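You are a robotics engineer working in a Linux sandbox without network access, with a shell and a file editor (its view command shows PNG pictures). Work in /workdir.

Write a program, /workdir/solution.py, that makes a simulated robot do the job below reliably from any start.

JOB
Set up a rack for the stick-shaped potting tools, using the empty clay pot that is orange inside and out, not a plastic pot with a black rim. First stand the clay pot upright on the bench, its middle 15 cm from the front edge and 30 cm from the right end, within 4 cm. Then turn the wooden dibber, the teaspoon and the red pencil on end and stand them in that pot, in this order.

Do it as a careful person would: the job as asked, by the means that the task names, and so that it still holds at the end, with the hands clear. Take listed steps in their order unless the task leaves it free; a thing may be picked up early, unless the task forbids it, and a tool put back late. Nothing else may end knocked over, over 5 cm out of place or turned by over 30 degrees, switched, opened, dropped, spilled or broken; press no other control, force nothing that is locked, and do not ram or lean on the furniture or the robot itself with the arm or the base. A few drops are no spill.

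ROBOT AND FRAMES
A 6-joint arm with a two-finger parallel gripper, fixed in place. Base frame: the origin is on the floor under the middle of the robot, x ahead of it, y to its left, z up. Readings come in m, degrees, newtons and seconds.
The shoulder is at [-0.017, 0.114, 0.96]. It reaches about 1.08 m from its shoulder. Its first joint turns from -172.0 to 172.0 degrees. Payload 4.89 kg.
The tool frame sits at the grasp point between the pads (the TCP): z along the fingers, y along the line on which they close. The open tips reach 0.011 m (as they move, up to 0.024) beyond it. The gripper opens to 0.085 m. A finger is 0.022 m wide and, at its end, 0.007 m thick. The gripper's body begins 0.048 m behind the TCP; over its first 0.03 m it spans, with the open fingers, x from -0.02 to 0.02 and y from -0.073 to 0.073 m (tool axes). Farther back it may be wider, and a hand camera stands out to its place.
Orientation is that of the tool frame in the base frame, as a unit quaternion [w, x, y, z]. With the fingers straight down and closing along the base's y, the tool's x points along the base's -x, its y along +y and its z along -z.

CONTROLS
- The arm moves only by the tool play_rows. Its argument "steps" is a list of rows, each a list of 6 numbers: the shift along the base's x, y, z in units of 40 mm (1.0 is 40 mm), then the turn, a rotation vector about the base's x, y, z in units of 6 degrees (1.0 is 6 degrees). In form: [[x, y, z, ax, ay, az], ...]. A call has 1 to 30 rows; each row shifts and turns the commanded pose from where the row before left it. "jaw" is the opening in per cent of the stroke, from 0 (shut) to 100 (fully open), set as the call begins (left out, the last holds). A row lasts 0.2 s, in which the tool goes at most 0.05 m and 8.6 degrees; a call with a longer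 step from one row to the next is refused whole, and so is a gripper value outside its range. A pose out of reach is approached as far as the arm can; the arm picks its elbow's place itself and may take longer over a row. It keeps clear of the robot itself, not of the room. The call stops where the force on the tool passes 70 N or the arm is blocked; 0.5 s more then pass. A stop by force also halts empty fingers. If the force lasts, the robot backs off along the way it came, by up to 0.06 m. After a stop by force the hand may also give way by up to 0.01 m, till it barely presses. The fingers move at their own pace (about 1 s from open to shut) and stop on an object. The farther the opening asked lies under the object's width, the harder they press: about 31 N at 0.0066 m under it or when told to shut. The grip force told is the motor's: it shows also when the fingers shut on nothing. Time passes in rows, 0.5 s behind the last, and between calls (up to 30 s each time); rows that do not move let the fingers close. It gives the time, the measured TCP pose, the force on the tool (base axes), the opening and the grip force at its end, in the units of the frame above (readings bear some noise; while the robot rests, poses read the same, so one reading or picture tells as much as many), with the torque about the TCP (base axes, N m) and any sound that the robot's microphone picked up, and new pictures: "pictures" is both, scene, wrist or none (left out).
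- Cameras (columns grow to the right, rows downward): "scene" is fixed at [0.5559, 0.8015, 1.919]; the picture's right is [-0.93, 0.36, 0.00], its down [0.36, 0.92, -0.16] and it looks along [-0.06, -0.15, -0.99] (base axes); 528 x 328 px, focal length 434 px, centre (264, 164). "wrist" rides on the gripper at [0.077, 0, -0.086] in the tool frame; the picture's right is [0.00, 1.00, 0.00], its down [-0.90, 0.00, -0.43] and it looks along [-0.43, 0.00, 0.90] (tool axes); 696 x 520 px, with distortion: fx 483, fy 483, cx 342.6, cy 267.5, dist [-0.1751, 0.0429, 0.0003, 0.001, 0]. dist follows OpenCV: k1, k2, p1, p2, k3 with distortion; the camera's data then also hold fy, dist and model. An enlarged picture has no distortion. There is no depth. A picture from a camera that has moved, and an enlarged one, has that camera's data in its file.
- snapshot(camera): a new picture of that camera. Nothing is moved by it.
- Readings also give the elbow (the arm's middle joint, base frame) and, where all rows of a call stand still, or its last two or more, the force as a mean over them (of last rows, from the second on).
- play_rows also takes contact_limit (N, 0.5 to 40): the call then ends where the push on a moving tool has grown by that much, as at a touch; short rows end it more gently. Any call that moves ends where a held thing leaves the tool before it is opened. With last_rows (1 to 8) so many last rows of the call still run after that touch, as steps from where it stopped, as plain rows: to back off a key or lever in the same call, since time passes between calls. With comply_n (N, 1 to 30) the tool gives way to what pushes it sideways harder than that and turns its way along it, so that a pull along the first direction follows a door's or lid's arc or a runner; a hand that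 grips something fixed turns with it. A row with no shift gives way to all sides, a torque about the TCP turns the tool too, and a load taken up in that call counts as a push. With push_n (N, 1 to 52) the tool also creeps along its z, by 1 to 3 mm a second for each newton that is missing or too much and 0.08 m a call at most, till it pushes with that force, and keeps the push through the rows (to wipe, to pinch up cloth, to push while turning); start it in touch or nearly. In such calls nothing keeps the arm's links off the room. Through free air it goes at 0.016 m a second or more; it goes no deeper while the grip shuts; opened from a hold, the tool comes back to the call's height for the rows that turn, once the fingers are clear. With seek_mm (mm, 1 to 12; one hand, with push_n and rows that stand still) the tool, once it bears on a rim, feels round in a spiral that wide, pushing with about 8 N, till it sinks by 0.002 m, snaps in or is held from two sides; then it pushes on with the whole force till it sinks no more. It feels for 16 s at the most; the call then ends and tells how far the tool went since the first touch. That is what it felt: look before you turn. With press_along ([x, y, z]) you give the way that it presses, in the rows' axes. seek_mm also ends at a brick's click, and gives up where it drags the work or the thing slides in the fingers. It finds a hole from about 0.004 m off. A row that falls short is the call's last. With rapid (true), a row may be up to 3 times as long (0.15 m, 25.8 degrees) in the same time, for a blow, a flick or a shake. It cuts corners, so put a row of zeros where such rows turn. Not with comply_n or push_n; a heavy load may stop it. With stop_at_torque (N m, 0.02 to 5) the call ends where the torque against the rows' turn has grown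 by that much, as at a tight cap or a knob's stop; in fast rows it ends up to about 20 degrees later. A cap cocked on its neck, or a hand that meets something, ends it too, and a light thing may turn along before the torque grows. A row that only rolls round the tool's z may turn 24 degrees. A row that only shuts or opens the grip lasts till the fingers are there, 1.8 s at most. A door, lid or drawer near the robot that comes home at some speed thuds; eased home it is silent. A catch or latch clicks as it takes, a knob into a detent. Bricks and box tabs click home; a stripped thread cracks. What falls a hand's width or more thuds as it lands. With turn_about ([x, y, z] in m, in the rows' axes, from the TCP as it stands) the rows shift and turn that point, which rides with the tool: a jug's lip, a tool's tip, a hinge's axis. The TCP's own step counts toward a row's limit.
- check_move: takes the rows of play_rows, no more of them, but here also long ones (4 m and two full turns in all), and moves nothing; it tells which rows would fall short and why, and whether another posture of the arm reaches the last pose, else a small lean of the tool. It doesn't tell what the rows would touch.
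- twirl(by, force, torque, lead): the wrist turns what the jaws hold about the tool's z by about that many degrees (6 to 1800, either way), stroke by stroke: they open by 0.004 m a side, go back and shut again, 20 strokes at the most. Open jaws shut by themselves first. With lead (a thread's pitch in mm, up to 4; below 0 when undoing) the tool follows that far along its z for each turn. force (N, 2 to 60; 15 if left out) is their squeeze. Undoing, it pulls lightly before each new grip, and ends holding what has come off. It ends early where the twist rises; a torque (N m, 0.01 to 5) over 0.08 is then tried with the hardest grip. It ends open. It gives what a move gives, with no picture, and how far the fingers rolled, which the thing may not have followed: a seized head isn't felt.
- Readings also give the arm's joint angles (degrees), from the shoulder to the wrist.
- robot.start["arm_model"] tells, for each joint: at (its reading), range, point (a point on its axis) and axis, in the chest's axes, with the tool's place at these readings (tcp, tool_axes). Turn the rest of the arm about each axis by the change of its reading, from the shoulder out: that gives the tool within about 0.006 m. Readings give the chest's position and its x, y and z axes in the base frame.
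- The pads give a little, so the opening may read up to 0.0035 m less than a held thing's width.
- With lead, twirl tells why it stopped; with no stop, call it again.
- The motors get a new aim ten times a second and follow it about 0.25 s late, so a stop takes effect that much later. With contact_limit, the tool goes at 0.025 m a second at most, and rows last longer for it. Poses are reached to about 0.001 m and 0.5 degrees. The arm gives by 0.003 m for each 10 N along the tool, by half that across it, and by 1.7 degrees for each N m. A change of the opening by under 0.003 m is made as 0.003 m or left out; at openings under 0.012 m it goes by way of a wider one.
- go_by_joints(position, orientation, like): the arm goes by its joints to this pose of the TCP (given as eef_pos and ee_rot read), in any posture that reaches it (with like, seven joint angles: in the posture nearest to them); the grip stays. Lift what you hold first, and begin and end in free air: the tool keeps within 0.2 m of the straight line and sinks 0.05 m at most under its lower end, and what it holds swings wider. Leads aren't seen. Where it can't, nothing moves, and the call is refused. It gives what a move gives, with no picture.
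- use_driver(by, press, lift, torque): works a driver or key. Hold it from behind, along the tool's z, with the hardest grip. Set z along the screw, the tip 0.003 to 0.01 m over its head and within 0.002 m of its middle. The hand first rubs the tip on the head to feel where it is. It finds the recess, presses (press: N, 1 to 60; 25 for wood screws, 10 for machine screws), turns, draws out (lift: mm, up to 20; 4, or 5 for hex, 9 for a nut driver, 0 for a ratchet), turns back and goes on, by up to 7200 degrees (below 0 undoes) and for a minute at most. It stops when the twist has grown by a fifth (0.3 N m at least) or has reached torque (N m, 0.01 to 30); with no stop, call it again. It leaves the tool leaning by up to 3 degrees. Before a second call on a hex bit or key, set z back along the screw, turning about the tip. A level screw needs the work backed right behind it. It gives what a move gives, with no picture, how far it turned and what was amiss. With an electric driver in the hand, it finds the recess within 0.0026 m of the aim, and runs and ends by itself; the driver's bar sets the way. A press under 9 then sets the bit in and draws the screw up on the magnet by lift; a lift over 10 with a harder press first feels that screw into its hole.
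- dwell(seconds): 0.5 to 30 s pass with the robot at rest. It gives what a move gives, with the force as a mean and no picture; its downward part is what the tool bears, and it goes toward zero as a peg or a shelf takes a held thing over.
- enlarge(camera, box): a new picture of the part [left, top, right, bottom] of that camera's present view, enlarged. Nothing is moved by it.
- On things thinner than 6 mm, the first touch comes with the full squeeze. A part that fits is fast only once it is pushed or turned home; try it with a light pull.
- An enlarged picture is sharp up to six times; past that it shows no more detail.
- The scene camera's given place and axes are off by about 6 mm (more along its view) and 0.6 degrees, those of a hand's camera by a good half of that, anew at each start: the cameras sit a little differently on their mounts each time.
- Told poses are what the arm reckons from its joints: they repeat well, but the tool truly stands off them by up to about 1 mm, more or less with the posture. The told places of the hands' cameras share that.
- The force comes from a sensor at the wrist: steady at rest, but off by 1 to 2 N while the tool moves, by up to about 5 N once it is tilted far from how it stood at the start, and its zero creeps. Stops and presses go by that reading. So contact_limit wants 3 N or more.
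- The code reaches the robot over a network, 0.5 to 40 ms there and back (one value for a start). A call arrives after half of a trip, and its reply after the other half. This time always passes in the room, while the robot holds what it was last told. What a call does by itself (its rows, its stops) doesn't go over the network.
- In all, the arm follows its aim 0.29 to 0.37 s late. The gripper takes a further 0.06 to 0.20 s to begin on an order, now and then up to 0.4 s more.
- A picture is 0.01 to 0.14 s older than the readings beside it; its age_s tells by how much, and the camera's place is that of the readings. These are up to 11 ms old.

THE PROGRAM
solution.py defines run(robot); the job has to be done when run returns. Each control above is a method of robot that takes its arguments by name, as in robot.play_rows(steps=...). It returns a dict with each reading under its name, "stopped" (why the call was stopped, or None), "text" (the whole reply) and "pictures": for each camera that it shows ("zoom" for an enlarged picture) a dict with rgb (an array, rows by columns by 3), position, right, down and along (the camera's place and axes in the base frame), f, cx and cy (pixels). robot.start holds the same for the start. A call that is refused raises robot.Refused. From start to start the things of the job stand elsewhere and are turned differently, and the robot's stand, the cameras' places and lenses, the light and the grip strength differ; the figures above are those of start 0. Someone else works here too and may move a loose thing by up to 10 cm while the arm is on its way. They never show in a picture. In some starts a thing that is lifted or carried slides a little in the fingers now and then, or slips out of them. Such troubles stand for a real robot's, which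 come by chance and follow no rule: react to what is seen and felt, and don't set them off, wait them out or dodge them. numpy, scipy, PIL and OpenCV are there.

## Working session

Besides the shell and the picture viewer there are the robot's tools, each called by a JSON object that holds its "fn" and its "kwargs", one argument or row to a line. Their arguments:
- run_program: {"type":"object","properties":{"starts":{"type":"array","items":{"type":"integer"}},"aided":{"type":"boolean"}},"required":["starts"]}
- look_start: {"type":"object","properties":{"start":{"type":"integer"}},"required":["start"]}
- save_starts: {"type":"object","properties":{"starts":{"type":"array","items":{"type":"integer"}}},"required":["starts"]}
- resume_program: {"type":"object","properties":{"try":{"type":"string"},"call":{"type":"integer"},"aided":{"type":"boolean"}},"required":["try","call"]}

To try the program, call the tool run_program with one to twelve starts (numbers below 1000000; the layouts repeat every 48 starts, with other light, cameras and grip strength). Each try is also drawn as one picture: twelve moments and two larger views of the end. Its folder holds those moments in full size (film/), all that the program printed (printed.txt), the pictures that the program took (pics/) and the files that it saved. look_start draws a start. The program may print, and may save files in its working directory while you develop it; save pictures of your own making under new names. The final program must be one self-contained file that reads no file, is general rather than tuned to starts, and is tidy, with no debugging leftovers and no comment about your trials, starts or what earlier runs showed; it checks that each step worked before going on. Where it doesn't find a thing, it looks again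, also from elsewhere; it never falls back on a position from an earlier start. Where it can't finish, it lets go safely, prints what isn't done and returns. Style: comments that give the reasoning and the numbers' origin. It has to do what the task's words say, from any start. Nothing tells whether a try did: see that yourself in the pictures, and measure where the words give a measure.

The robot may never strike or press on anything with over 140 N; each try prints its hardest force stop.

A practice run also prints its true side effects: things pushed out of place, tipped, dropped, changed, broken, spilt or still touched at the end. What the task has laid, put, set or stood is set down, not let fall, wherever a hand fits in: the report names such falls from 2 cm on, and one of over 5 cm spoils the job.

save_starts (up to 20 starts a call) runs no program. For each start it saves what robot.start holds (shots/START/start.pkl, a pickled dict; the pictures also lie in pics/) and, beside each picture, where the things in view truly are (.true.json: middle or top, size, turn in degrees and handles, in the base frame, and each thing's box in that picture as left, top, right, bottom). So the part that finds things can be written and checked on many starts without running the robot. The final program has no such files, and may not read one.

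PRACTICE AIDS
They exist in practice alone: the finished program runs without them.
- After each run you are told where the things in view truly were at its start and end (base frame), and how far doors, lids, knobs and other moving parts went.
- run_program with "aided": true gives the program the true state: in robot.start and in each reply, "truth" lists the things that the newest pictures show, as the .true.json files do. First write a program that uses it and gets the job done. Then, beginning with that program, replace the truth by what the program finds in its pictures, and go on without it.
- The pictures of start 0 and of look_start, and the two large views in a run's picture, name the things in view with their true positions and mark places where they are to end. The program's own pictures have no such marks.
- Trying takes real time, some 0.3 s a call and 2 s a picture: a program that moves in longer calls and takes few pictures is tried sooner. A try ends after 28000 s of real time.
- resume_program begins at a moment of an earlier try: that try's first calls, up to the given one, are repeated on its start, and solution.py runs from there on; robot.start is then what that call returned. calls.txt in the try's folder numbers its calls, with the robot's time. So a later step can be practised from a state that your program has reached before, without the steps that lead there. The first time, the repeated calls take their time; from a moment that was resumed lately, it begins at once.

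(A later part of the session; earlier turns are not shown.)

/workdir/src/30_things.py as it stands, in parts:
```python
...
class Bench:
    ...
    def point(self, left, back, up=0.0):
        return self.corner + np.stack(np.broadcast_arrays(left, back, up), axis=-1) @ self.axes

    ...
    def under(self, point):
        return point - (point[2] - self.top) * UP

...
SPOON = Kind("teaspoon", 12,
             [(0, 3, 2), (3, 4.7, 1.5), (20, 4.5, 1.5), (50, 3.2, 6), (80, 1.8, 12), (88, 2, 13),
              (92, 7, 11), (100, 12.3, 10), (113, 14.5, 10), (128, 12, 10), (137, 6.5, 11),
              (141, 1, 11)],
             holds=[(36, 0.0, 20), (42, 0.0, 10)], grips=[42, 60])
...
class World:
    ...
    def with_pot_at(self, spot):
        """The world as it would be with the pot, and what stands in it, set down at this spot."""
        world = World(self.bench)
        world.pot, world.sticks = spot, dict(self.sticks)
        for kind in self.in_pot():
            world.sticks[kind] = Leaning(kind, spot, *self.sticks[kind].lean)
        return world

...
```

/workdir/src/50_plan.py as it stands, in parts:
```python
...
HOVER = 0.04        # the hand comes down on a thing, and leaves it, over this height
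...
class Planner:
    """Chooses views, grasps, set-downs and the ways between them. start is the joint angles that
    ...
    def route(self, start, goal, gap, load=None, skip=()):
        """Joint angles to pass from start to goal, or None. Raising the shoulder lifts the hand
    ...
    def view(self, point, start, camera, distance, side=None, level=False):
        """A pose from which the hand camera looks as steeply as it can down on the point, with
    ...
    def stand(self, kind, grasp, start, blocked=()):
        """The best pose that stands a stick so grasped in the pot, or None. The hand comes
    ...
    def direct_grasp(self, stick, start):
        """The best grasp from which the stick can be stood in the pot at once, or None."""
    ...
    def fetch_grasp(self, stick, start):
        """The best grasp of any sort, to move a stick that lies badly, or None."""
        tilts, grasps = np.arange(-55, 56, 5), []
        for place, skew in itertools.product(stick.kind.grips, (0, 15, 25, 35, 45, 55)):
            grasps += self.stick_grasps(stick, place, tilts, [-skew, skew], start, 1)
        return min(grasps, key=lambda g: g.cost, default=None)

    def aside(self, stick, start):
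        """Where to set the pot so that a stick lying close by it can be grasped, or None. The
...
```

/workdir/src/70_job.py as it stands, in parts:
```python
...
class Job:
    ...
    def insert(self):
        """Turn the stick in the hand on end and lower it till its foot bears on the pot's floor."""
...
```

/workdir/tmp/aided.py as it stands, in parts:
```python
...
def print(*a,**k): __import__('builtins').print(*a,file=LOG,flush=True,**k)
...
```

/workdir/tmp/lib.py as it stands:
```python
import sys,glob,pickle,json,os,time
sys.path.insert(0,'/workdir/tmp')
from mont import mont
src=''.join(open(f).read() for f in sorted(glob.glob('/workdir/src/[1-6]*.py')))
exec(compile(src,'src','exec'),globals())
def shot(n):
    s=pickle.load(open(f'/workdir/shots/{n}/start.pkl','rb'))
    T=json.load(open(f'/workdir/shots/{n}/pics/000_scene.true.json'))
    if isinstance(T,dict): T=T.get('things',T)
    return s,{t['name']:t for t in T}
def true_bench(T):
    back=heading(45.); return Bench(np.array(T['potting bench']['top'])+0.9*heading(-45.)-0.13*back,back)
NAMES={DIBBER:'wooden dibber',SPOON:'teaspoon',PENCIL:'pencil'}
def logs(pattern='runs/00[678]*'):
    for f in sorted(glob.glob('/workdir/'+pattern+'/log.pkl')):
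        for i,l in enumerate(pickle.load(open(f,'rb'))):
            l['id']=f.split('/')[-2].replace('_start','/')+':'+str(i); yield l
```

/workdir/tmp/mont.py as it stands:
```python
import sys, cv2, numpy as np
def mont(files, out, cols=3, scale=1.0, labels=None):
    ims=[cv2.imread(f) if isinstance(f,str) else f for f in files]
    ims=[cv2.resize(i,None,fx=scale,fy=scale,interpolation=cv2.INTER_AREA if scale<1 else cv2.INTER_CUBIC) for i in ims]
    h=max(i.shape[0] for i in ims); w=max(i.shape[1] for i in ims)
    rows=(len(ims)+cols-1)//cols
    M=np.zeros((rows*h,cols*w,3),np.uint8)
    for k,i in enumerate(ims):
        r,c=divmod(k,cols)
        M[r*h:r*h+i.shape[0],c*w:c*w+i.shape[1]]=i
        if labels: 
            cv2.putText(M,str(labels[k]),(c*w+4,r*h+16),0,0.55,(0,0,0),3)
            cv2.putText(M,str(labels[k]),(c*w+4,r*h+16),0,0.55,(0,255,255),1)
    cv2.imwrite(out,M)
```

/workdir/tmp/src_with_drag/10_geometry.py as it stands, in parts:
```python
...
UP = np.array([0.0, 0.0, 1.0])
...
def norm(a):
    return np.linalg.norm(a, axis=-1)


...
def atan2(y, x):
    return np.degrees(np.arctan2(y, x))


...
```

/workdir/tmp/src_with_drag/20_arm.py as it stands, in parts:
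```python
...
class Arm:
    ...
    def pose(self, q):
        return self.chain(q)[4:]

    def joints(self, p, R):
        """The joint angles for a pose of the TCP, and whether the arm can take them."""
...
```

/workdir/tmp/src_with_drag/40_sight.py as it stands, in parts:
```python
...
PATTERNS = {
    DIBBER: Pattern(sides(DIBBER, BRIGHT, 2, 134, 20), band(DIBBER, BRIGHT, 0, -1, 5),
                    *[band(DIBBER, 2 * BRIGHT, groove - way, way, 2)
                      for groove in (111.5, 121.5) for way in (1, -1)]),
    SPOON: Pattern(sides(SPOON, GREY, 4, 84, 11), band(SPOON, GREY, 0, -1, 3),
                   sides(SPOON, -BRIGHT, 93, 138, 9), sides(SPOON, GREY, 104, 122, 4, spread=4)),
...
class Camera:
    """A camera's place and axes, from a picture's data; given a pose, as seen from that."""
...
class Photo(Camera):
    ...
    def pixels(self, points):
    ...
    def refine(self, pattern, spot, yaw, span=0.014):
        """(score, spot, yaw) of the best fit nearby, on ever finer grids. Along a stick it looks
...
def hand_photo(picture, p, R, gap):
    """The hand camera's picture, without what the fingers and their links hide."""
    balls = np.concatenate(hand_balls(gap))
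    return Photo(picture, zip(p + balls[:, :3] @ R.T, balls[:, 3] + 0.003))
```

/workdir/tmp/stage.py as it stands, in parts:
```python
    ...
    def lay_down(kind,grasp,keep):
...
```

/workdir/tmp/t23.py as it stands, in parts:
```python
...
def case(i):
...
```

{"fn": "run_program", "kwargs": {
  "starts": [1,2,3,4,5,7,8,9,10,13],
  "aided": true
}}

```text
start 1: the program ran to its end; ended at 580 s after 307 calls; force stops 0; side effects: none; picture: runs/029_start1/film.png
truly, at the start (base frame, m): clay pot middle [0.731, 0.554, 0.85], turned 117.0 degrees; potting bench top [0.325, 0.891, 0.8], turned -45.0 degrees; wooden dibber middle [0.347, 0.976, 0.81], turned -62.0 degrees; teaspoon middle [0.913, 0.272, 0.807], turned -116.0 degrees; pencil middle [0.578, 0.68, 0.804], turned 110.0 degrees
truly, at the end (base frame, m): clay pot middle [0.762, 0.479, 0.85], turned 115.0 degrees; potting bench top [0.325, 0.891, 0.8], turned -45.0 degrees; wooden dibber middle [0.786, 0.457, 0.876], turned -45.0 degrees; teaspoon middle [0.793, 0.503, 0.874], turned -140.0 degrees; pencil middle [0.824, 0.462, 0.804], turned 96.0 degrees; spray head middle [0.864, 0.745, 0.896], turned -45.0 degrees; heated propagator plug middle [1.075, 0.445, 0.848], turned -45.0 degrees; pot saucer middle [0.944, 0.576, 0.812], turned -45.0 degrees
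truly, parts that move: cloth drawer slides from 0 (shut) to 300 (open) mm: 0 at the start, 0 to 0 on the way, 0 at the end; propagator switch turns from -12 (shut) to 12 (open) degrees: -12 at the start, -12 to -12 on the way, -12 at the end; label drawer slides from 0 (shut) to 300 (open) mm: 0 at the start, 0 to 0 on the way, 0 at the end; thermostat dial turns from -90 (shut) to 90 (open) degrees: -90 at the start, -90 to -90 on the way, -90 at the end; propagator lid turns from 0 (shut) to 98 (open) degrees: -0 at the start, -0 to -0 on the way, -0 at the end
staged red pencil bearing 40 yaw 117 d 0.05
Setback at 49 s: no way there is clear.
staged red pencil bearing 280 yaw 404 d 0.052
staged red pencil bearing 340 yaw 455 d 0.051
Setback at 250 s: no way there is clear.
Setback at 262 s: no way there is clear.
Setback at 274 s: no way there is clear.
Setback at 285 s: no way there is clear.
Setback at 297 s: no way there is clear.
Setback at 309 s: no way there is clear.
Setback at 321 s: no way there is clear.
Setback at 333 s: no way there is clear.
Setback at 344 s: no way there is clear.
Setback at 357 s: no way there is clear.
Setback at 369 s: no way there is clear.
Setback at 381 s: no way there is clear.
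Setback at 392 s: no way there is clear.
Setback at 404 s: no way there is clear.
Setback at 407 s: the red pencil would not go into the pot (no way there is clear).
Setback at 418 s: no way there is clear.
Setback at 430 s: no way there is clear.
Setback at 442 s: no way there is clear.
Setback at 454 s: no way there is clear.
Setback at 466 s: no way there is clear.
Setback at 478 s: no way there is clear.
Setback at 490 s: no way there is clear.
Setback at 501 s: no way there is clear.
Setback at 513 s: no way there is clear.
Setback at 525 s: no way there is clear.
Setback at 537 s: no way there is clear.
Setback at 549 s: no way there is clear.
Setback at 561 s: no way there is clear.
Setback at 573 s: no way there is clear.
Setback at 575 s: the red pencil would not go into the pot (no way there is clear).
STOP the red pencil would not go into the pot (no way there is clear)
31 troubles: 49s fetch red pencil/lay: no way there is clear | 250s stand_stick red pencil/pick red pencil: no way there is clear | 262s stand_stick red pencil/pick red pencil: no way there is clear | 274s stand_stick red pencil/pick red pencil: no way there is clear | 285s stand_stick red pencil/pick red pencil: no way there is clear | 297s

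start 2: the program ran to its end; ended at 541 s after 292 calls; force stops 0; side effects: none; picture: runs/029_start2/film.png
truly, at the start (base frame, m): clay pot middle [0.658, 0.686, 0.85], turned 5.0 degrees; potting bench top [0.29, 0.997, 0.8], turned -45.0 degrees; wooden dibber middle [0.212, 1.065, 0.81], turned 75.0 degrees; teaspoon middle [0.811, 0.383, 0.807], turned -6.0 degrees; pencil middle [0.365, 0.863, 0.804], turned 111.0 degrees
truly, at the end (base frame, m): clay pot middle [0.724, 0.587, 0.85], turned -4.0 degrees; potting bench top [0.29, 0.997, 0.8], turned -45.0 degrees; wooden dibber middle [0.732, 0.579, 0.865], turned 147.0 degrees; teaspoon middle [0.736, 0.622, 0.873], turned -117.0 degrees; pencil middle [0.721, 0.526, 0.804], turned 23.0 degrees; spray head middle [0.829, 0.851, 0.896], turned -45.0 degrees
truly, parts that move: cloth drawer slides from 0 (shut) to 300 (open) mm: 0 at the start, 0 to 0 on the way, 0 at the end; label drawer slides from 0 (shut) to 300 (open) mm: 0 at the start, 0 to 0 on the way, 0 at the end; thermostat dial turns from -90 (shut) to 90 (open) degrees: -90 at the start, -90 to -90 on the way, -90 at the end
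Setback at 47 s: the fingers did not shut on the red pencil.
staged red pencil bearing 263 yaw 382 d 0.051
Setback at 215 s: no way there is clear.
Setback at 227 s: no way there is clear.
Setback at 238 s: no way there is clear.
Setback at 250 s: no way there is clear.
Setback at 262 s: no way there is clear.
Setback at 274 s: no way there is clear.
Setback at 286 s: no way there is clear.
Setback at 297 s: no way there is clear.
Setback at 309 s: no way there is clear.
Setback at 321 s: no way there is clear.
Setback at 333 s: no way there is clear.
Setback at 345 s: no way there is clear.
Setback at 356 s: no way there is clear.
Setback at 368 s: no way there is clear.
Setback at 371 s: the red pencil would not go into the pot (no way there is clear).
Setback at 382 s: no way there is clear.
Setback at 394 s: no way there is clear.
Setback at 406 s: no way there is clear.
Setback at 417 s: no way there is clear.
Setback at 429 s: no way there is clear.
Setback at 441 s: no way there is clear.
Setback at 452 s: no way there is clear.
Setback at 464 s: no way there is clear.
Setback at 476 s: no way there is clear.
Setback at 487 s: no way there is clear.
Setback at 499 s: no way there is clear.
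Setback at 511 s: no way there is clear.
Setback at 523 s: no way there is clear.
Setback at 534 s: no way there is clear.
Setback at 537 s: the red pencil would not go into the pot (no way there is clear).
STOP the red pencil would not go into the pot (no way there is clear)
31 troubles: 47s pick red pencil/shut_on red pencil: the fingers did not shut on the red penc | 215s stand_stick red pencil/pick red pencil: no way there is clear | 227s stand_stick red pencil/pick red pencil: no way there is clear | 238s stand_stick red pencil/pick red pencil: no way there is clear | 250s stand_stick red pencil/pick red pen

start 3: the program ran to its end; ended at 234 s after 110 calls; force stops 0; side effects: none; picture: runs/029_start3/film.png
truly, at the start (base frame, m): clay pot middle [0.518, 0.759, 0.85], turned -148.0 degrees; potting bench top [0.219, 0.926, 0.8], turned -45.0 degrees; wooden dibber middle [0.296, 0.711, 0.81], turned 140.0 degrees; teaspoon middle [0.696, 0.338, 0.807], turned 121.0 degrees; pencil middle [0.321, 0.931, 0.805], turned -128.0 degrees
truly, at the end (base frame, m): clay pot middle [0.661, 0.514, 0.85], turned -146.0 degrees; potting bench top [0.219, 0.926, 0.8], turned -45.0 degrees; wooden dibber middle [0.684, 0.496, 0.874], turned 138.0 degrees; teaspoon middle [0.693, 0.534, 0.873], turned -172.0 degrees; pencil middle [0.659, 0.557, 0.891], turned 88.0 degrees; spray head middle [0.758, 0.781, 0.896], turned -45.0 degrees; mister nozzle middle [0.725, 0.813, 0.974], turned to 90.0 degrees (shut 0.0, open 90.0); mister trigger middle [0.731, 0.808, 0.933], turned to -0.0 degrees (shut 0.0, open 20.0); pot saucer middle [0.838, 0.612, 0.812], turned -45.0 degrees; plant mister middle [0.762, 0.777, 0.868], turned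 -45.0 degrees; cloth drawer middle [0.637, 0.595, 0.689], slid to 0.0 (shut 0.0, open 0.3); heated propagator plug middle [0.969, 0.481, 0.848], turned -45.0 degrees; plant label middle [0.561, 0.846, 0.804], turned -35.0 degrees
truly, parts that move: mister nozzle turns from 0 (shut) to 90 (open) degrees: 90 at the start, 90 to 90 on the way, 90 at the end; mister trigger turns from 0 (shut) to 20 (open) degrees: -0 at the start, -0 to -0 on the way, -0 at the end; cloth drawer slides from 0 (shut) to 300 (open) mm: 0 at the start, 0 to 0 on the way, 0 at the end; label drawer slides from 0 (shut) to 300 (open) mm: 0 at the start, 0 to 0 on the way, 0 at the end; thermostat dial turns from -90 (shut) to 90 (open) degrees: -90 at the start, -90 to -90 on the way, -90 at the end; propagator switch turns from -12 (shut) to 12 (open) degrees: -12 at the start, -12 to -12 on the way, -12 at the end
staged red pencil bearing 54 yaw 119 d 0.05
Setback at 136 s: the teaspoon is not where it was.
DONE
1 troubles: 136s pick teaspoon/expect teaspoon: the teaspoon is not where it was

start 4: the program ran to its end; ended at 446 s after 198 calls; force stops 0; side effects: none; picture: runs/029_start4/film.png
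truly, at the start (base frame, m): clay pot middle [0.653, 0.586, 0.85], turned -77.0 degrees; potting bench top [0.325, 0.891, 0.8], turned -45.0 degrees; wooden dibber middle [0.421, 0.844, 0.81], turned 98.0 degrees; teaspoon middle [0.897, 0.342, 0.807], turned -133.0 degrees; pencil middle [0.401, 0.681, 0.804], turned -28.0 degrees
truly, at the end (base frame, m): clay pot middle [0.761, 0.488, 0.85], turned -75.0 degrees; potting bench top [0.325, 0.891, 0.8], turned -45.0 degrees; wooden dibber middle [0.781, 0.465, 0.875], turned 127.0 degrees; teaspoon middle [0.792, 0.509, 0.873], turned -172.0 degrees; pencil middle [0.762, 0.531, 0.89], turned -94.0 degrees; spray head middle [0.864, 0.745, 0.896], turned -45.0 degrees; mister nozzle middle [0.832, 0.778, 0.974], turned to 90.0 degrees (shut 0.0, open 90.0); mister trigger middle [0.837, 0.772, 0.933], turned to -0.0 degrees (shut 0.0, open 20.0); pot saucer middle [0.944, 0.576, 0.812], turned -45.0 degrees; plant mister middle [0.868, 0.741, 0.868], turned -45.0 degrees; cloth drawer middle [0.743, 0.559, 0.689], slid to 0.0 (shut 0.0, open 0.3); heated propagator plug middle [1.075, 0.445, 0.848], turned -45.0 degrees; plant label middle [0.668, 0.81, 0.804], turned -35.0 degrees; propagator switch middle [0.943, 0.788, 0.834], turned to -12.0 degrees (shut -12.0, open 12.0)
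truly, parts that move: mister nozzle turns from 0 (shut) to 90 (open) degrees: 90 at the start, 90 to 90 on the way, 90 at the end; mister trigger turns from 0 (shut) to 20 (open) degrees: -0 at the start, -0 to -0 on the way, -0 at the end; cloth drawer slides from 0 (shut) to 300 (open) mm: 0 at the start, 0 to 0 on the way, 0 at the end; thermostat dial turns from -90 (shut) to 90 (open) degrees: -90 at the start, -90 to -90 on the way, -90 at the end; propagator switch turns from -12 (shut) to 12 (open) degrees: -12 at the start, -12 to -12 on the way, -12 at the end; label drawer slides from 0 (shut) to 300 (open) mm: 0 at the start, 0 to 0 on the way, 0 at the end
staged teaspoon bearing 278 yaw 352 d 0.05
Setback at 53 s: stopped in row 21: the held thing left the tool; the commanded pose is now the measured one.
staged teaspoon bearing 261 yaw 191 d 0.042
Setback at 313 s: stopped in row 6: the held thing left the tool; the commanded pose is now the measured one.
Setback at 341 s: stopped in row 6: the held thing left the tool; the commanded pose is now the measured one.
DONE
3 troubles: 53s fetch teaspoon/lay: stopped in row 21: SLIP | 313s stand_stick teaspoon/pick teaspoon: stopped in row 6: SLIP | 341s stand_stick teaspoon/pick teaspoon: stopped in row 6: SLIP

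start 5: the program ran to its end; ended at 552 s after 336 calls; force stops 0; side effects: none; picture: runs/029_start5/film.png
truly, at the start (base frame, m): clay pot middle [0.528, 0.656, 0.85], turned -113.0 degrees; potting bench top [0.219, 0.926, 0.8], turned -45.0 degrees; wooden dibber middle [0.144, 0.926, 0.81], turned -83.0 degrees; teaspoon middle [0.746, 0.289, 0.807], turned -79.0 degrees; pencil middle [0.318, 0.877, 0.804], turned 163.0 degrees
truly, at the end (base frame, m): clay pot middle [0.686, 0.538, 0.85], turned -116.0 degrees; potting bench top [0.219, 0.926, 0.8], turned -45.0 degrees; wooden dibber middle [0.672, 0.566, 0.875], turned -50.0 degrees; teaspoon middle [0.632, 0.477, 0.807], turned 148.0 degrees; pencil middle [0.318, 0.877, 0.804], turned 163.0 degrees; spray head middle [0.758, 0.781, 0.896], turned -45.0 degrees; pot saucer middle [0.838, 0.612, 0.812], turned -45.0 degrees; heated propagator plug middle [0.969, 0.481, 0.848], turned -45.0 degrees; plant mister middle [0.762, 0.776, 0.868], turned -45.0 degrees
truly, parts that move: cloth drawer slides from 0 (shut) to 300 (open) mm: 0 at the start, 0 to 0 on the way, 0 at the end; thermostat dial turns from -90 (shut) to 90 (open) degrees: -90 at the start, -90 to -90 on the way, -90 at the end; left vent slider slides from 0 (shut) to 10 (open) mm: 0 at the start, 0 to 0 on the way, 0 at the end; propagator lid turns from 0 (shut) to 98 (open) degrees: -0 at the start, -0 to -0 on the way, -0 at the end; right vent slider slides from 0 (shut) to 10 (open) mm: 0 at the start, 0 to 0 on the way, 0 at the end; label drawer slides from 0 (shut) to 300 (open) mm: 0 at the start, 0 to 0 on the way, 0 at the end; mister nozzle turns from 0 (shut) to 90 (open) degrees: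 90 at the start, 90 to 90 on the way, 90 at the end; mister trigger turns from 0 (shut) to 20 (open) degrees: -0 at the start, -0 to -0 on the way, -0 at the end
Setback at 46 s: stopped in row 6: the held thing left the tool; the commanded pose is now the measured one.
staged teaspoon bearing 251 yaw 163 d 0.05
Setback at 65 s: stopped in row 1: the held thing left the tool; the commanded pose is now the measured one.
staged teaspoon bearing 226 yaw 148 d 0.044
Setback at 144 s: stopped in row 6: the held thing left the tool; the commanded pose is now the measured one.
Setback at 168 s: stopped in row 22: the held thing left the tool; the commanded pose is now the measured one.
Setback at 291 s: no way there is clear.
Setback at 300 s: no way there is clear.
Setback at 310 s: no way there is clear.
Setback at 320 s: no way there is clear.
Setback at 330 s: no way there is clear.
Setback at 340 s: no way there is clear.
Setback at 350 s: no way there is clear.
Setback at 359 s: no way there is clear.
Setback at 370 s: no way there is clear.
Setback at 379 s: no way there is clear.
Setback at 389 s: no way there is clear.
Setback at 398 s: no way there is clear.
Setback at 408 s: no way there is clear.
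Setback at 410 s: the teaspoon would not go into the pot (no way there is clear).
Setback at 420 s: no way there is clear.
Setback at 430 s: no way there is clear.
Setback at 439 s: no way there is clear.
Setback at 449 s: no way there is clear.
Setback at 458 s: no way there is clear.
Setback at 468 s: no way there is clear.
Setback at 478 s: no way there is clear.
Setback at 487 s: no way there is clear.
Setback at 497 s: no way there is clear.
Setback at 507 s: no way there is clear.
Setback at 516 s: no way there is clear.
Setback at 526 s: no way there is clear.
Setback at 536 s: no way there is clear.
Setback at 546 s: no way there is clear.
Setback at 548 s: the teaspoon would not go into the pot (no way there is clear).
STOP the teaspoon would not go into the pot (no way there is clear)
33 troubles: 46s fetch teaspoon/pick teaspoon: stopped in row 6: SLIP | 65s fetch teaspoon/lay: stopped in row 1: SLIP | 144s stand_stick wooden dibber/pick wooden dibber: stopped in row 6: SLIP | 168s stand_stick wooden dibber/insert: stopped in row 22: SLIP | 291s fetch teaspoon/pick teaspoon: no way there is clear | 300s fetch teaspoon/pi

start 7: the program ran to its end; ended at 405 s after 197 calls; force stops 0; side effects: none; picture: runs/029_start7/film.png
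truly, at the start (base frame, m): clay pot middle [0.556, 0.678, 0.85], turned -83.0 degrees; potting bench top [0.29, 0.856, 0.8], turned -45.0 degrees; wooden dibber middle [0.299, 0.909, 0.81], turned -50.0 degrees; teaspoon middle [0.776, 0.269, 0.807], turned 8.0 degrees; pencil middle [0.437, 0.725, 0.804], turned 41.0 degrees
truly, at the end (base frame, m): clay pot middle [0.729, 0.444, 0.85], turned -86.0 degrees; potting bench top [0.29, 0.856, 0.8], turned -45.0 degrees; wooden dibber middle [0.744, 0.415, 0.875], turned -62.0 degrees; teaspoon middle [0.847, 0.576, 0.808], turned 93.0 degrees; pencil middle [0.753, 0.48, 0.89], turned -119.0 degrees; spray head middle [0.829, 0.71, 0.896], turned -45.0 degrees; mister nozzle middle [0.796, 0.742, 0.974], turned to 90.0 degrees (shut 0.0, open 90.0); mister trigger middle [0.802, 0.737, 0.933], turned to -0.0 degrees (shut 0.0, open 20.0)
truly, parts that move: mister nozzle turns from 0 (shut) to 90 (open) degrees: 90 at the start, 90 to 90 on the way, 90 at the end; mister trigger turns from 0 (shut) to 20 (open) degrees: -0 at the start, -0 to -0 on the way, -0 at the end; cloth drawer slides from 0 (shut) to 300 (open) mm: 0 at the start, 0 to 0 on the way, 0 at the end; label drawer slides from 0 (shut) to 300 (open) mm: 0 at the start, 0 to 0 on the way, 0 at the end; propagator switch turns from -12 (shut) to 12 (open) degrees: -12 at the start, -12 to -12 on the way, -12 at the end
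staged teaspoon bearing 64 yaw 137 d 0.05
Setback at 269 s: stopped in row 23: the held thing left the tool; the commanded pose is now the measured one.
The teaspoon is not made out in the pot, but has not fallen beside it.
Setback at 312 s: stopped in row 6: the held thing left the tool; the commanded pose is now the measured one.
Setback at 343 s: stopped in row 15: the held thing left the tool; the commanded pose is now the measured one.
The teaspoon is not made out in the pot, but has not fallen beside it.
DONE
3 troubles: 269s stand_stick teaspoon/insert: stopped in row 23: SLIP | 312s stand_stick red pencil/pick red pencil: stopped in row 6: SLIP | 343s stand_stick red pencil/insert: stopped in row 15: SLIP

start 8: the program ran to its end; ended at 330 s after 158 calls; force stops 0; side effects: none; picture: runs/029_start8/film.png
truly, at the start (base frame, m): clay pot middle [0.59, 0.622, 0.85], turned -25.0 degrees; potting bench top [0.219, 0.926, 0.8], turned -45.0 degrees; wooden dibber middle [0.359, 0.896, 0.81], turned 12.0 degrees; teaspoon middle [0.729, 0.31, 0.807], turned 39.0 degrees; pencil middle [0.448, 0.71, 0.804], turned 105.0 degrees
truly, at the end (base frame, m): clay pot middle [0.66, 0.512, 0.85], turned -25.0 degrees; potting bench top [0.219, 0.926, 0.8], turned -45.0 degrees; wooden dibber middle [0.638, 0.534, 0.875], turned -41.0 degrees; teaspoon middle [0.695, 0.529, 0.874], turned -160.0 degrees; pencil middle [0.668, 0.469, 0.89], turned 107.0 degrees; spray head middle [0.758, 0.781, 0.896], turned -45.0 degrees; pot saucer middle [0.838, 0.612, 0.812], turned -45.0 degrees; heated propagator plug middle [0.969, 0.481, 0.848], turned -45.0 degrees; mister nozzle middle [0.725, 0.813, 0.974], turned to 90.0 degrees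 (shut 0.0, open 90.0); plant mister middle [0.762, 0.776, 0.868], turned -45.0 degrees; heated propagator cord middle [0.976, 0.546, 0.812]
truly, parts that move: mister nozzle turns from 0 (shut) to 90 (open) degrees: 90 at the start, 90 to 90 on the way, 90 at the end; propagator switch turns from -12 (shut) to 12 (open) degrees: -12 at the start, -12 to -12 on the way, -12 at the end; left vent slider slides from 0 (shut) to 10 (open) mm: 0 at the start, 0 to 0 on the way, 0 at the end; propagator lid turns from 0 (shut) to 98 (open) degrees: -0 at the start, -0 to -0 on the way, -0 at the end; cloth drawer slides from 0 (shut) to 300 (open) mm: 0 at the start, 0 to 0 on the way, 0 at the end; thermostat dial turns from -90 (shut) to 90 (open) degrees: -90 at the start, -90 to -90 on the way, -90 at the end
staged red pencil bearing 352 yaw 255 d 0.043
Setback at 188 s: no way there is clear.
DONE
1 troubles: 188s fetch red pencil/pick red pencil: no way there is clear

start 9: the program ran to its end; ended at 485 s after 288 calls; force stops 0; side effects: none; picture: runs/029_start9/film.png
truly, at the start (base frame, m): clay pot middle [0.514, 0.66, 0.85], turned 145.0 degrees; potting bench top [0.255, 0.891, 0.8], turned -45.0 degrees; wooden dibber middle [0.247, 0.885, 0.81], turned -28.0 degrees; teaspoon middle [0.855, 0.33, 0.807], turned 125.0 degrees; pencil middle [0.411, 0.619, 0.804], turned 121.0 degrees
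truly, at the end (base frame, m): clay pot middle [0.697, 0.48, 0.85], turned 139.0 degrees; potting bench top [0.255, 0.891, 0.8], turned -45.0 degrees; wooden dibber middle [0.703, 0.465, 0.866], turned -55.0 degrees; teaspoon middle [0.736, 0.48, 0.874], turned -179.0 degrees; pencil middle [0.652, 0.463, 0.804], turned 112.0 degrees; spray head middle [0.793, 0.745, 0.896], turned -45.0 degrees; mister nozzle middle [0.761, 0.778, 0.974], turned to 90.0 degrees (shut 0.0, open 90.0); mister trigger middle [0.766, 0.772, 0.933], turned to -0.0 degrees (shut 0.0, open 20.0)
truly, parts that move: mister nozzle turns from 0 (shut) to 90 (open) degrees: 90 at the start, 90 to 90 on the way, 90 at the end; mister trigger turns from 0 (shut) to 20 (open) degrees: -0 at the start, -0 to -0 on the way, -0 at the end; cloth drawer slides from 0 (shut) to 300 (open) mm: 0 at the start, 0 to 0 on the way, 0 at the end; label drawer slides from 0 (shut) to 300 (open) mm: 0 at the start, 0 to 0 on the way, 0 at the end; thermostat dial turns from -90 (shut) to 90 (open) degrees: -90 at the start, -90 to -90 on the way, -90 at the end; propagator switch turns from -12 (shut) to 12 (open) degrees: -12 at the start, -12 to -12 on the way, -12 at the end
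staged red pencil bearing 204 yaw 112 d 0.045
Setback at 143 s: stopped in row 6: the held thing left the tool; the commanded pose is now the measured one.
Setback at 196 s: no way there is clear.
Setback at 207 s: no way there is clear.
Setback at 217 s: no way there is clear.
Setback at 228 s: no way there is clear.
Setback at 238 s: no way there is clear.
Setback at 248 s: no way there is clear.
Setback at 259 s: no way there is clear.
Setback at 269 s: no way there is clear.
Setback at 279 s: no way there is clear.
Setback at 290 s: no way there is clear.
Setback at 300 s: no way there is clear.
Setback at 310 s: no way there is clear.
Setback at 321 s: no way there is clear.
Setback at 331 s: no way there is clear.
Setback at 333 s: the red pencil would not go into the pot (no way there is clear).
Setback at 343 s: no way there is clear.
Setback at 354 s: no way there is clear.
Setback at 364 s: no way there is clear.
Setback at 374 s: no way there is clear.
Setback at 385 s: no way there is clear.
Setback at 395 s: no way there is clear.
Setback at 406 s: no way there is clear.
Setback at 416 s: no way there is clear.
Setback at 426 s: no way there is clear.
Setback at 437 s: no way there is clear.
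Setback at 447 s: no way there is clear.
Setback at 458 s: no way there is clear.
Setback at 468 s: no way there is clear.
Setback at 478 s: no way there is clear.
Setback at 480 s: the red pencil would not go into the pot (no way there is clear).
STOP the red pencil would not go into the pot (no way there is clear)
31 troubles: 143s stand_stick teaspoon/pick teaspoon: stopped in row 6: SLIP | 196s fetch red pencil/pick red pencil: no way there is clear | 207s fetch red pencil/pick red pencil: no way there is clear | 217s fetch red pencil/pick red pencil: no way there is clear | 228s fetch red pencil/pick red pencil: no way there is clear | 238s fetch r

start 10: the program ran to its end; ended at 305 s after 133 calls; force stops 0; side effects: none; picture: runs/029_start10/film.png
truly, at the start (base frame, m): clay pot middle [0.651, 0.658, 0.85], turned -139.0 degrees; potting bench top [0.255, 0.962, 0.8], turned -45.0 degrees; wooden dibber middle [0.258, 0.985, 0.81], turned -40.0 degrees; teaspoon middle [0.835, 0.39, 0.807], turned 108.0 degrees; pencil middle [0.381, 0.824, 0.804], turned 48.0 degrees
truly, at the end (base frame, m): clay pot middle [0.691, 0.553, 0.85], turned -142.0 degrees; potting bench top [0.255, 0.962, 0.8], turned -45.0 degrees; wooden dibber middle [0.712, 0.528, 0.876], turned -38.0 degrees; teaspoon middle [0.692, 0.497, 0.807], turned 32.0 degrees; pencil middle [0.381, 0.824, 0.804], turned 48.0 degrees
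truly, parts that move: mister nozzle turns from 0 (shut) to 90 (open) degrees: 90 at the start, 90 to 90 on the way, 90 at the end; propagator switch turns from -12 (shut) to 12 (open) degrees: -12 at the start, -12 to -12 on the way, -12 at the end; mister trigger turns from 0 (shut) to 20 (open) degrees: -0 at the start, -0 to -0 on the way, -0 at the end
Setback at 38 s: the teaspoon is not where it was.
staged teaspoon bearing 272 yaw 369 d 0.051
Setback at 219 s: the teaspoon was not found.
Setback at 300 s: the teaspoon was not found.
STOP the teaspoon was not found
3 troubles: 38s pick teaspoon/expect teaspoon: the teaspoon is not where it was | 219s stand_stick teaspoon: the teaspoon was not found | 300s stand_stick teaspoon: the teaspoon was not found

start 13: the program ran to its end; ended at 555 s after 319 calls; force stops 0; side effects: none; picture: runs/029_start13/film.png
truly, at the start (base frame, m): clay pot middle [0.543, 0.707, 0.85], turned 47.0 degrees; potting bench top [0.29, 0.926, 0.8], turned -45.0 degrees; wooden dibber middle [0.391, 0.988, 0.81], turned -51.0 degrees; teaspoon middle [0.903, 0.425, 0.807], turned 126.0 degrees; pencil middle [0.269, 0.851, 0.804], turned -138.0 degrees
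truly, at the end (base frame, m): clay pot middle [0.73, 0.517, 0.85], turned 47.0 degrees; potting bench top [0.29, 0.926, 0.8], turned -45.0 degrees; wooden dibber middle [0.715, 0.544, 0.875], turned -51.0 degrees; teaspoon middle [0.766, 0.532, 0.874], turned -153.0 degrees; pencil middle [0.737, 0.464, 0.804], turned 28.0 degrees; heated propagator plug middle [1.039, 0.481, 0.848], turned -45.0 degrees; pot saucer middle [0.909, 0.612, 0.812], turned -45.0 degrees; spray head middle [0.829, 0.781, 0.896], turned -45.0 degrees; heated propagator cord middle [1.047, 0.546, 0.812]; plant mister middle [0.833, 0.776, 0.868], turned -45.0 degrees; thermostat dial middle [1.066, 0.663, 0.842], turned to -90.0 degrees (shut -90.0, open 90.0)
truly, parts that move: propagator switch turns from -12 (shut) to 12 (open) degrees: -12 at the start, -12 to -12 on the way, -12 at the end; thermostat dial turns from -90 (shut) to 90 (open) degrees: -90 at the start, -90 to -90 on the way, -90 at the end; cloth drawer slides from 0 (shut) to 300 (open) mm: 0 at the start, 0 to 0 on the way, 0 at the end
staged red pencil bearing 274 yaw 388 d 0.047
Setback at 77 s: the fingers did not shut on the clay pot.
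Setback at 261 s: no way there is clear.
Setback at 272 s: no way there is clear.
Setback at 283 s: no way there is clear.
Setback at 295 s: no way there is clear.
Setback at 306 s: no way there is clear.
Setback at 317 s: no way there is clear.
Setback at 328 s: no way there is clear.
Setback at 338 s: no way there is clear.
Setback at 349 s: no way there is clear.
Setback at 359 s: no way there is clear.
Setback at 370 s: no way there is clear.
Setback at 380 s: no way there is clear.
Setback at 390 s: no way there is clear.
Setback at 401 s: no way there is clear.
Setback at 403 s: the red pencil would not go into the pot (no way there is clear).
Setback at 413 s: no way there is clear.
Setback at 424 s: no way there is clear.
Setback at 434 s: no way there is clear.
Setback at 445 s: no way there is clear.
Setback at 455 s: no way there is clear.
Setback at 466 s: no way there is clear.
Setback at 476 s: no way there is clear.
Setback at 486 s: no way there is clear.
Setback at 497 s: no way there is clear.
Setback at 507 s: no way there is clear.
Setback at 518 s: no way there is clear.
Setback at 528 s: no way there is clear.
Setback at 539 s: no way there is clear.
Setback at 549 s: no way there is clear.
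Setback at 552 s: the red pencil would not go into the pot (no way there is clear).
STOP the red pencil would not go into the pot (no way there is clear)
31 troubles: 77s carry_pot/shut_on clay pot: the fingers did not shut on the clay pot | 261s stand_stick red pencil/pick red pencil: no way there is clear | 272s stand_stick red pencil/pick red pencil: no way there is clear | 283s stand_stick red pencil/pick red pencil: no way there is clear | 295s stand_stick red pencil/pick red pencil: no
```

```bash
cd /workdir && cat > tmp/t27.py <<'E'
import sys; sys.path.insert(0,'tmp')
from lib import *
import t23,t25
import multiprocessing as mp
def one(a):
    c=(t23 if a[0] else t25).case(a[1])
    if c is None: return 'x','x',a
    P,k,st=c; q=np.array([35,40,70,110,90,0.]); t0=time.process_time()
    s,T=shot(a[1]%32); cam=Camera(s['pictures']['wrist'],np.array(s['eef_pos']),Rotation.from_quat(np.roll(s['ee_rot'],-1)).as_matrix())
    v=P.view(P.world.bench.under(st.middle),q,cam,.3)
    if v is None: return str(k),'noview',a[1]
    q=v.q
    g=P.direct_grasp(st,q); direct=not(g is None or g.cost>9)
    if not direct: g=P.fetch_grasp(st,q)
    if g is None:
        spot=P.aside(st,q)
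        if spot is None: return str(k),'none',a[1]
        P=Planner(P.arm,P.world.with_pot_at(spot)); g=P.fetch_grasp(st,q)
    qh=P.arm.joints(g.p+HOVER*UP,g.R)[0]
    if P.route(q,qh,g.gap) is None: return str(k),'no way in',a[1]
    qu=P.arm.joints(g.p_up,g.R)[0]
    if direct: pose=P.stand(k,g,qu); h=pose.rise
    else: pose=P.lay_down(k,g,P.world.bench.point(.3,.15)); h=HOVER
    if pose is None: return str(k),'no lay',a[1]
    qg=P.arm.joints(pose.p+h*UP,pose.R)[0]
    if P.route(qu,qg,.01,(g.held,k.radii),[k]) is None: return str(k),'no way out',a[1]
    return str(k),'ok',a[1],time.process_time()-t0
if __name__=='__main__':
    from collections import Counter
    for w,N in((1,int(sys.argv[1])),(0,int(sys.argv[2]))):
        with mp.Pool(2) as M: R=M.map(one,[(w,i) for i in range(N)])
        print(sorted(Counter(r[:2] for r in R).items()))
        print([r for r in R if r[1].startswith('no ')][:30]); print('cpu max',max([r[3] for r in R if len(r)>3],default=0))
E
time OMP_NUM_THREADS=1 python3 tmp/t27.py 240 300
```

```text
[(('red pencil', 'no way in'), 13), (('red pencil', 'ok'), 67), (('teaspoon', 'no way in'), 12), (('teaspoon', 'no way out'), 7), (('teaspoon', 'none'), 1), (('teaspoon', 'ok'), 60), (('wooden dibber', 'no way in'), 5), (('wooden dibber', 'no way out'), 4), (('wooden dibber', 'none'), 1), (('wooden dibber', 'ok'), 70)]
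[('red pencil', 'no way in', 2), ('red pencil', 'no way in', 11), ('wooden dibber', 'no way in', 12), ('red pencil', 'no way in', 23), ('teaspoon', 'no way in', 25), ('red pencil', 'no way in', 32), ('teaspoon', 'no way in', 34), ('wooden dibber', 'no way in', 39), ('teaspoon', 'no way in', 46), ('red pencil', 'no way in', 47), ('red pencil', 'no way in', 62), ('teaspoon', 'no way in', 76), ('teaspoon', 'no way out', 85), ('red pencil', 'no way in', 86), ('wooden dibber', 'no way out', 90), ('teaspoon', 'no way in', 97), ('wooden dibber', 'no way in', 102), ('teaspoon', 'no way in', 106), ('teaspoon', 'no way in', 112), ('red pencil', 'no way in', 113), ('teaspoon', 'no way out', 115), ('wooden dibber', 'no way out', 117), ('red pencil', 'no way in', 119), ('teaspoon', 'no way out', 130), ('red pencil', 'no way in', 140), ('wooden dibber', 'no way in', 141), ('teaspoon', 'no way in', 154), ('teaspoon', 'no way out', 157), ('red pencil', 'no way in', 164), ('wooden dibber', 'no way out', 165)]
cpu max 4.153132559000028
[(('red pencil', 'no way out'), 1), (('red pencil', 'none'), 1), (('red pencil', 'ok'), 98), (('teaspoon', 'no way in'), 1), (('teaspoon', 'none'), 1), (('teaspoon', 'ok'), 98), (('wooden dibber', 'no way out'), 1), (('wooden dibber', 'none'), 3), (('wooden dibber', 'ok'), 96)]
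[('red pencil', 'no way out', 131), ('wooden dibber', 'no way out', 141), ('teaspoon', 'no way in', 223)]
cpu max 5.407279871000014
real	8m46.249s
user	16m49.590s
sys	0m3.858s
```

```bash
cd /workdir && awk '$1+0>=245 && $1+0<300' runs/029_start7/log.txt | cut -c1-200; echo; awk '/staged/{f=1} f' runs/029_start10/log.txt | grep -A22 "stand_stick teaspoon" | head -50 | cut -c1-160
```

```text
  247     ->fits teaspoon 0.81e(2,-1,2) 0.61e(2,-6,2)
  247   ->direct_grasp <cost=6.085 place=0.036 tilt=30.0 skew=0.0 q=[23, 37, 100, 149, 62, -66]>
  247  pick teaspoon <cost=6.085 place=0.036 tilt=30.0 skew=0.0 q=[23, 37, 100, 149, 62, -66]>
  255    expect teaspoon
  258     ->feel True [0.001, -0.0, 0.007] gap 0.0355
  262       ->grip 0.0086
  263  insert
  263     ->stand <cost=5.564 bearing=15.0 q=[32, 47, 88, 186, 117, -162]>
  269   TROUBLE in insert: stopped in row 23: the held thing left the tool; the commanded pose is now the measured one gap 0.0 p [0.7157 0.4615 1.0607]
  269  recover
  270     ->grip 0.0
  271    find clay pot
  275       ->fits clay pot 0.94e(2,-1) 0.94e(2,-1) 0.94e(2,-2)
  275   ->check_pot {'wooden dibber': '300.0000'} nearer 0.004762057523886961 wooden dibber [0.744, 0.415, 0.875] tilt 73 z [0.805, 0.946]; teaspoon [0.847, 0.576, 0.808] tilt 176 z [0.797, 0.819]
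  275  find teaspoon
  286     ->fits teaspoon 
  288     ->fits teaspoon 
  291     ->fits teaspoon 
  291stand_stick red pencil
  291  find red pencil
  294     ->fits red pencil 0.98e(2,1,0) 0.76e(-8,-8,179) 0.64e(17,15,-179)
  294   ->direct_grasp <cost=3.445 place=0.042 tilt=20.0 skew=0.0 q=[55, 43, 86, 149, 95, 13]>
  294  pick red pencil <cost=3.445 place=0.042 tilt=20.0 skew=0.0 q=[55, 43, 86, 149, 95, 13]>

  141stand_stick teaspoon
  141  find teaspoon
  143     ->fits teaspoon 
  146     ->fits teaspoon 
  148     ->fits teaspoon 
  151     ->fits teaspoon 
  164     ->fits teaspoon 
  167     ->fits teaspoon 
  180     ->fits teaspoon 
  182     ->fits teaspoon 
  189     ->fits teaspoon 
  196     ->fits teaspoon 
  198     ->fits teaspoon 
  205     ->fits teaspoon 
  207     ->fits teaspoon 
  214     ->fits teaspoon 
  217     ->fits teaspoon 
  219     ->fits teaspoon 
  219 TROUBLE in stand_stick: the teaspoon was not found gap 0.0851 p [0.0944 0.9558 1.107 ]
  219recover
  222stand_stick teaspoon
  222  find teaspoon
  234     ->fits teaspoon 
  236     ->fits teaspoon 
  249     ->fits teaspoon 
  252     ->fits teaspoon 
  264     ->fits teaspoon 
  271     ->fits teaspoon 
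  278     ->fits teaspoon 
  281     ->fits teaspoon 
  288     ->fits teaspoon 
  294     ->fits teaspoon 
  298     ->fits teaspoon 
  300     ->fits teaspoon 
  300 TROUBLE in stand_stick: the teaspoon was not found gap 0.0851 p [0.0942 0.9554 1.1058]
  300recover
cpu 25.309232341
```

```bash
cd /workdir && cat tmp/mont.py; python3 - <<'E'
import pickle,cv2,numpy as np
def sheet(run,ts,out):
    L=pickle.load(open(f'runs/{run}/log.pkl','rb')); ims=[]
    for t in ts:
        l=min([l for l in L if l['pic']['rgb'].shape[1]>600],key=lambda l:abs(l['t']-t)); ims.append(l['pic']['rgb'][...,::-1])
    return ims
ims=sheet('029_start7',[275,286],0)+sheet('029_start10',[143,146,164,189],0)
cv2.imwrite('tmp/a.png',np.vstack([np.hstack(ims[i:i+2]) for i in (0,2,4)]))
E
```

```text
import sys, cv2, numpy as np
def mont(files, out, cols=3, scale=1.0, labels=None):
    ims=[cv2.imread(f) if isinstance(f,str) else f for f in files]
    ims=[cv2.resize(i,None,fx=scale,fy=scale,interpolation=cv2.INTER_AREA if scale<1 else cv2.INTER_CUBIC) for i in ims]
    h=max(i.shape[0] for i in ims); w=max(i.shape[1] for i in ims)
    rows=(len(ims)+cols-1)//cols
    M=np.zeros((rows*h,cols*w,3),np.uint8)
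    for k,i in enumerate(ims):
        r,c=divmod(k,cols)
        M[r*h:r*h+i.shape[0],c*w:c*w+i.shape[1]]=i
        if labels: 
            cv2.putText(M,str(labels[k]),(c*w+4,r*h+16),0,0.55,(0,0,0),3)
            cv2.putText(M,str(labels[k]),(c*w+4,r*h+16),0,0.55,(0,255,255),1)
    cv2.imwrite(out,M)
```

View /workdir/tmp/a.png

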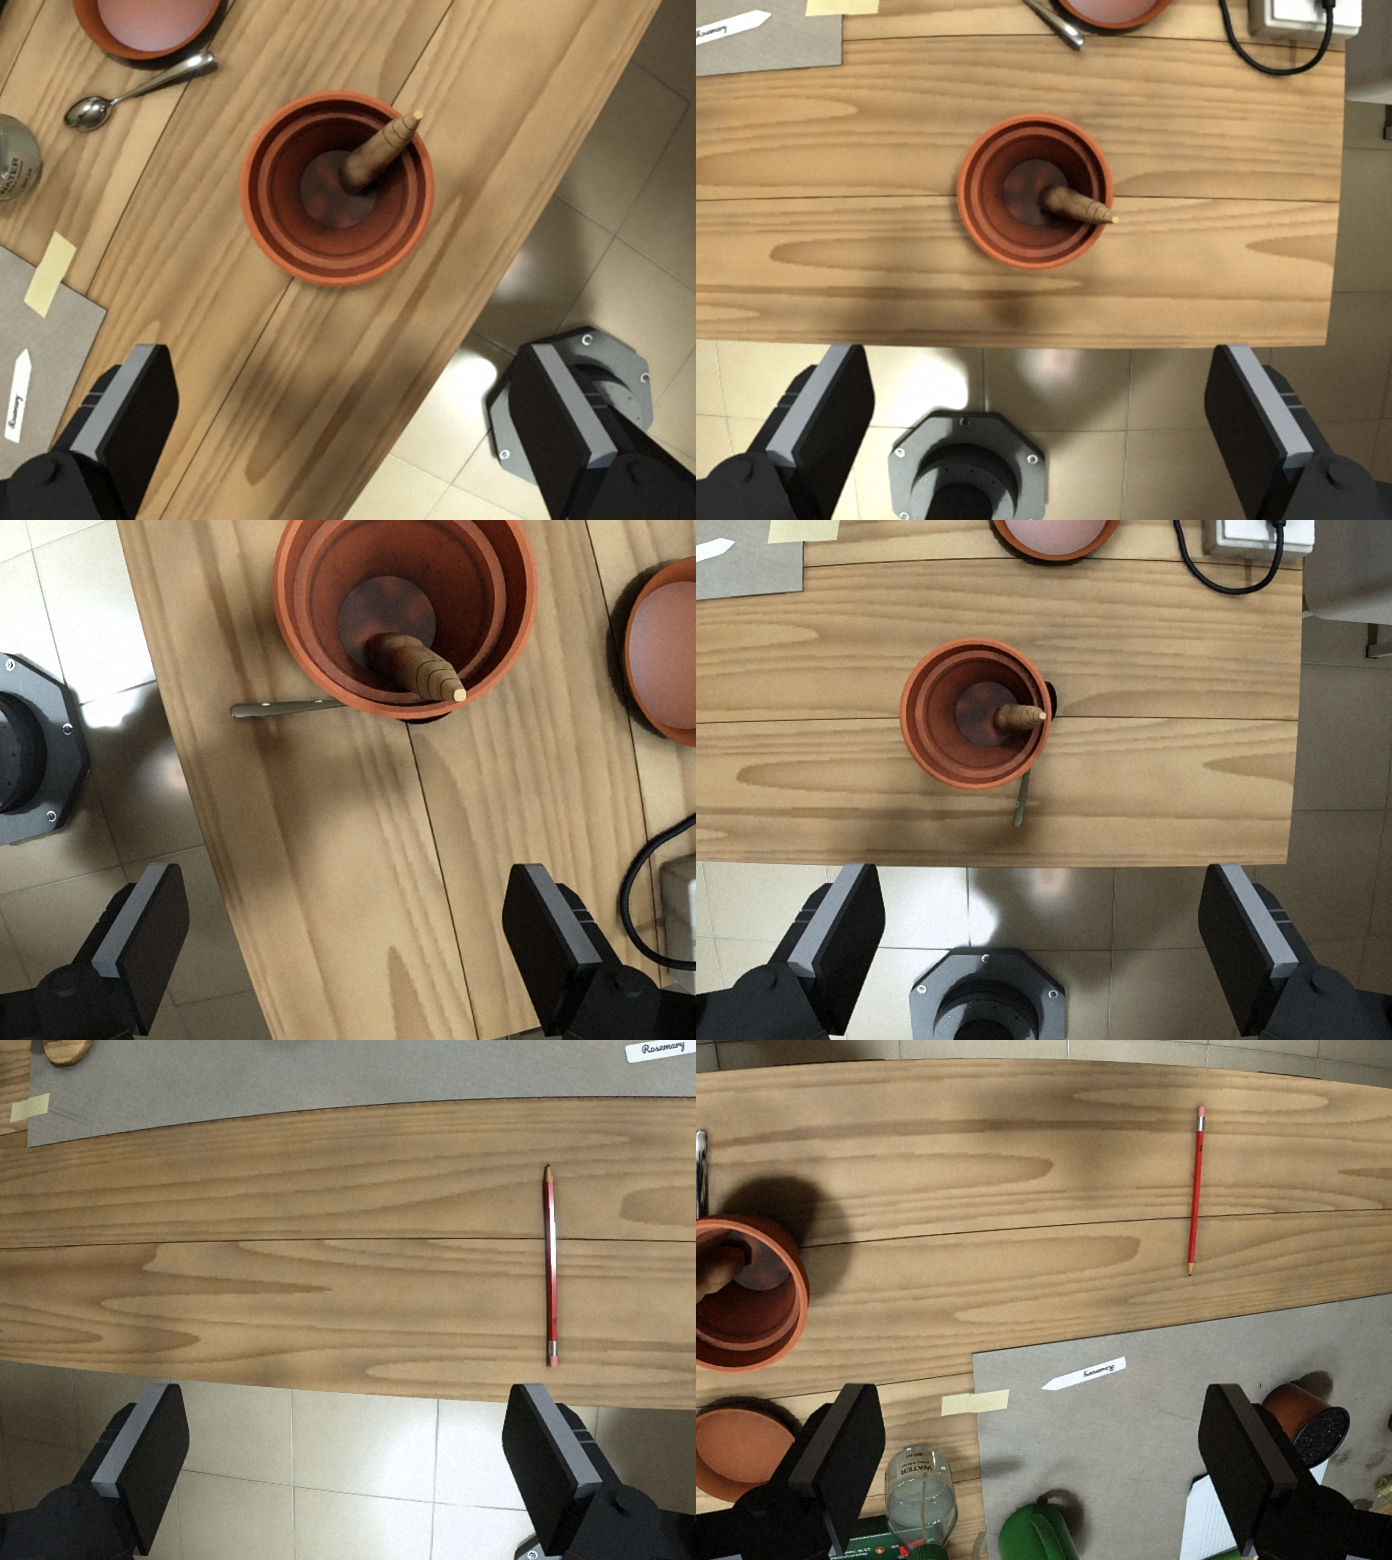

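```bash
cd /workdir && python3 - <<'E'
import sys; sys.path.insert(0,'tmp')
from lib import *
L=pickle.load(open('runs/029_start10/log.pkl','rb')); ims=[];lab=[]
for l in L:
    if 140<l['t']<222 and l['pic']['rgb'].shape[1]>600:
        pic=l['pic']; t=l['truth']['teaspoon']; spot=np.array(t['centre']); spot[2]=.8
        ph=hand_photo(dict(pic,position=pic['position']+(l['nearer'] or 0)*np.array(pic['along'])),l['p'],l['R'],l['gap'])
        u=ph.pixels(spot)
        if not(0<u[0]<696 and 0<u[1]<520): continue
        sc=ph.refine(PATTERNS[SPOON],spot,t['yaw'])[0]
        off=pic['position']-spot
        print(round(l['t']),round(sc,2),'from',round(atan2(off[1],off[0])),'slant',round(atan2(norm(off[:2]),off[2])))
        im=cv2.getRectSubPix(pic['rgb'][...,::-1].copy(),(260,260),tuple(map(float,u))); ims.append(im); lab.append(f"{l['t']:.0f} {sc:.2f}")
mont(ims,'tmp/a.png',4,1.2,lab)
E
```

```text
141 0.34 from 89 slant 8
143 0.32 from -51 slant 1
146 0.26 from 36 slant 5
148 0.33 from -14 slant 10
151 0.21 from 100 slant 20
180 0.43 from -78 slant 20
182 0.48 from -69 slant 26
189 0.25 from 161 slant 24
205 0.44 from 171 slant 19
207 0.35 from -171 slant 14
214 0.4 from 146 slant 45
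```

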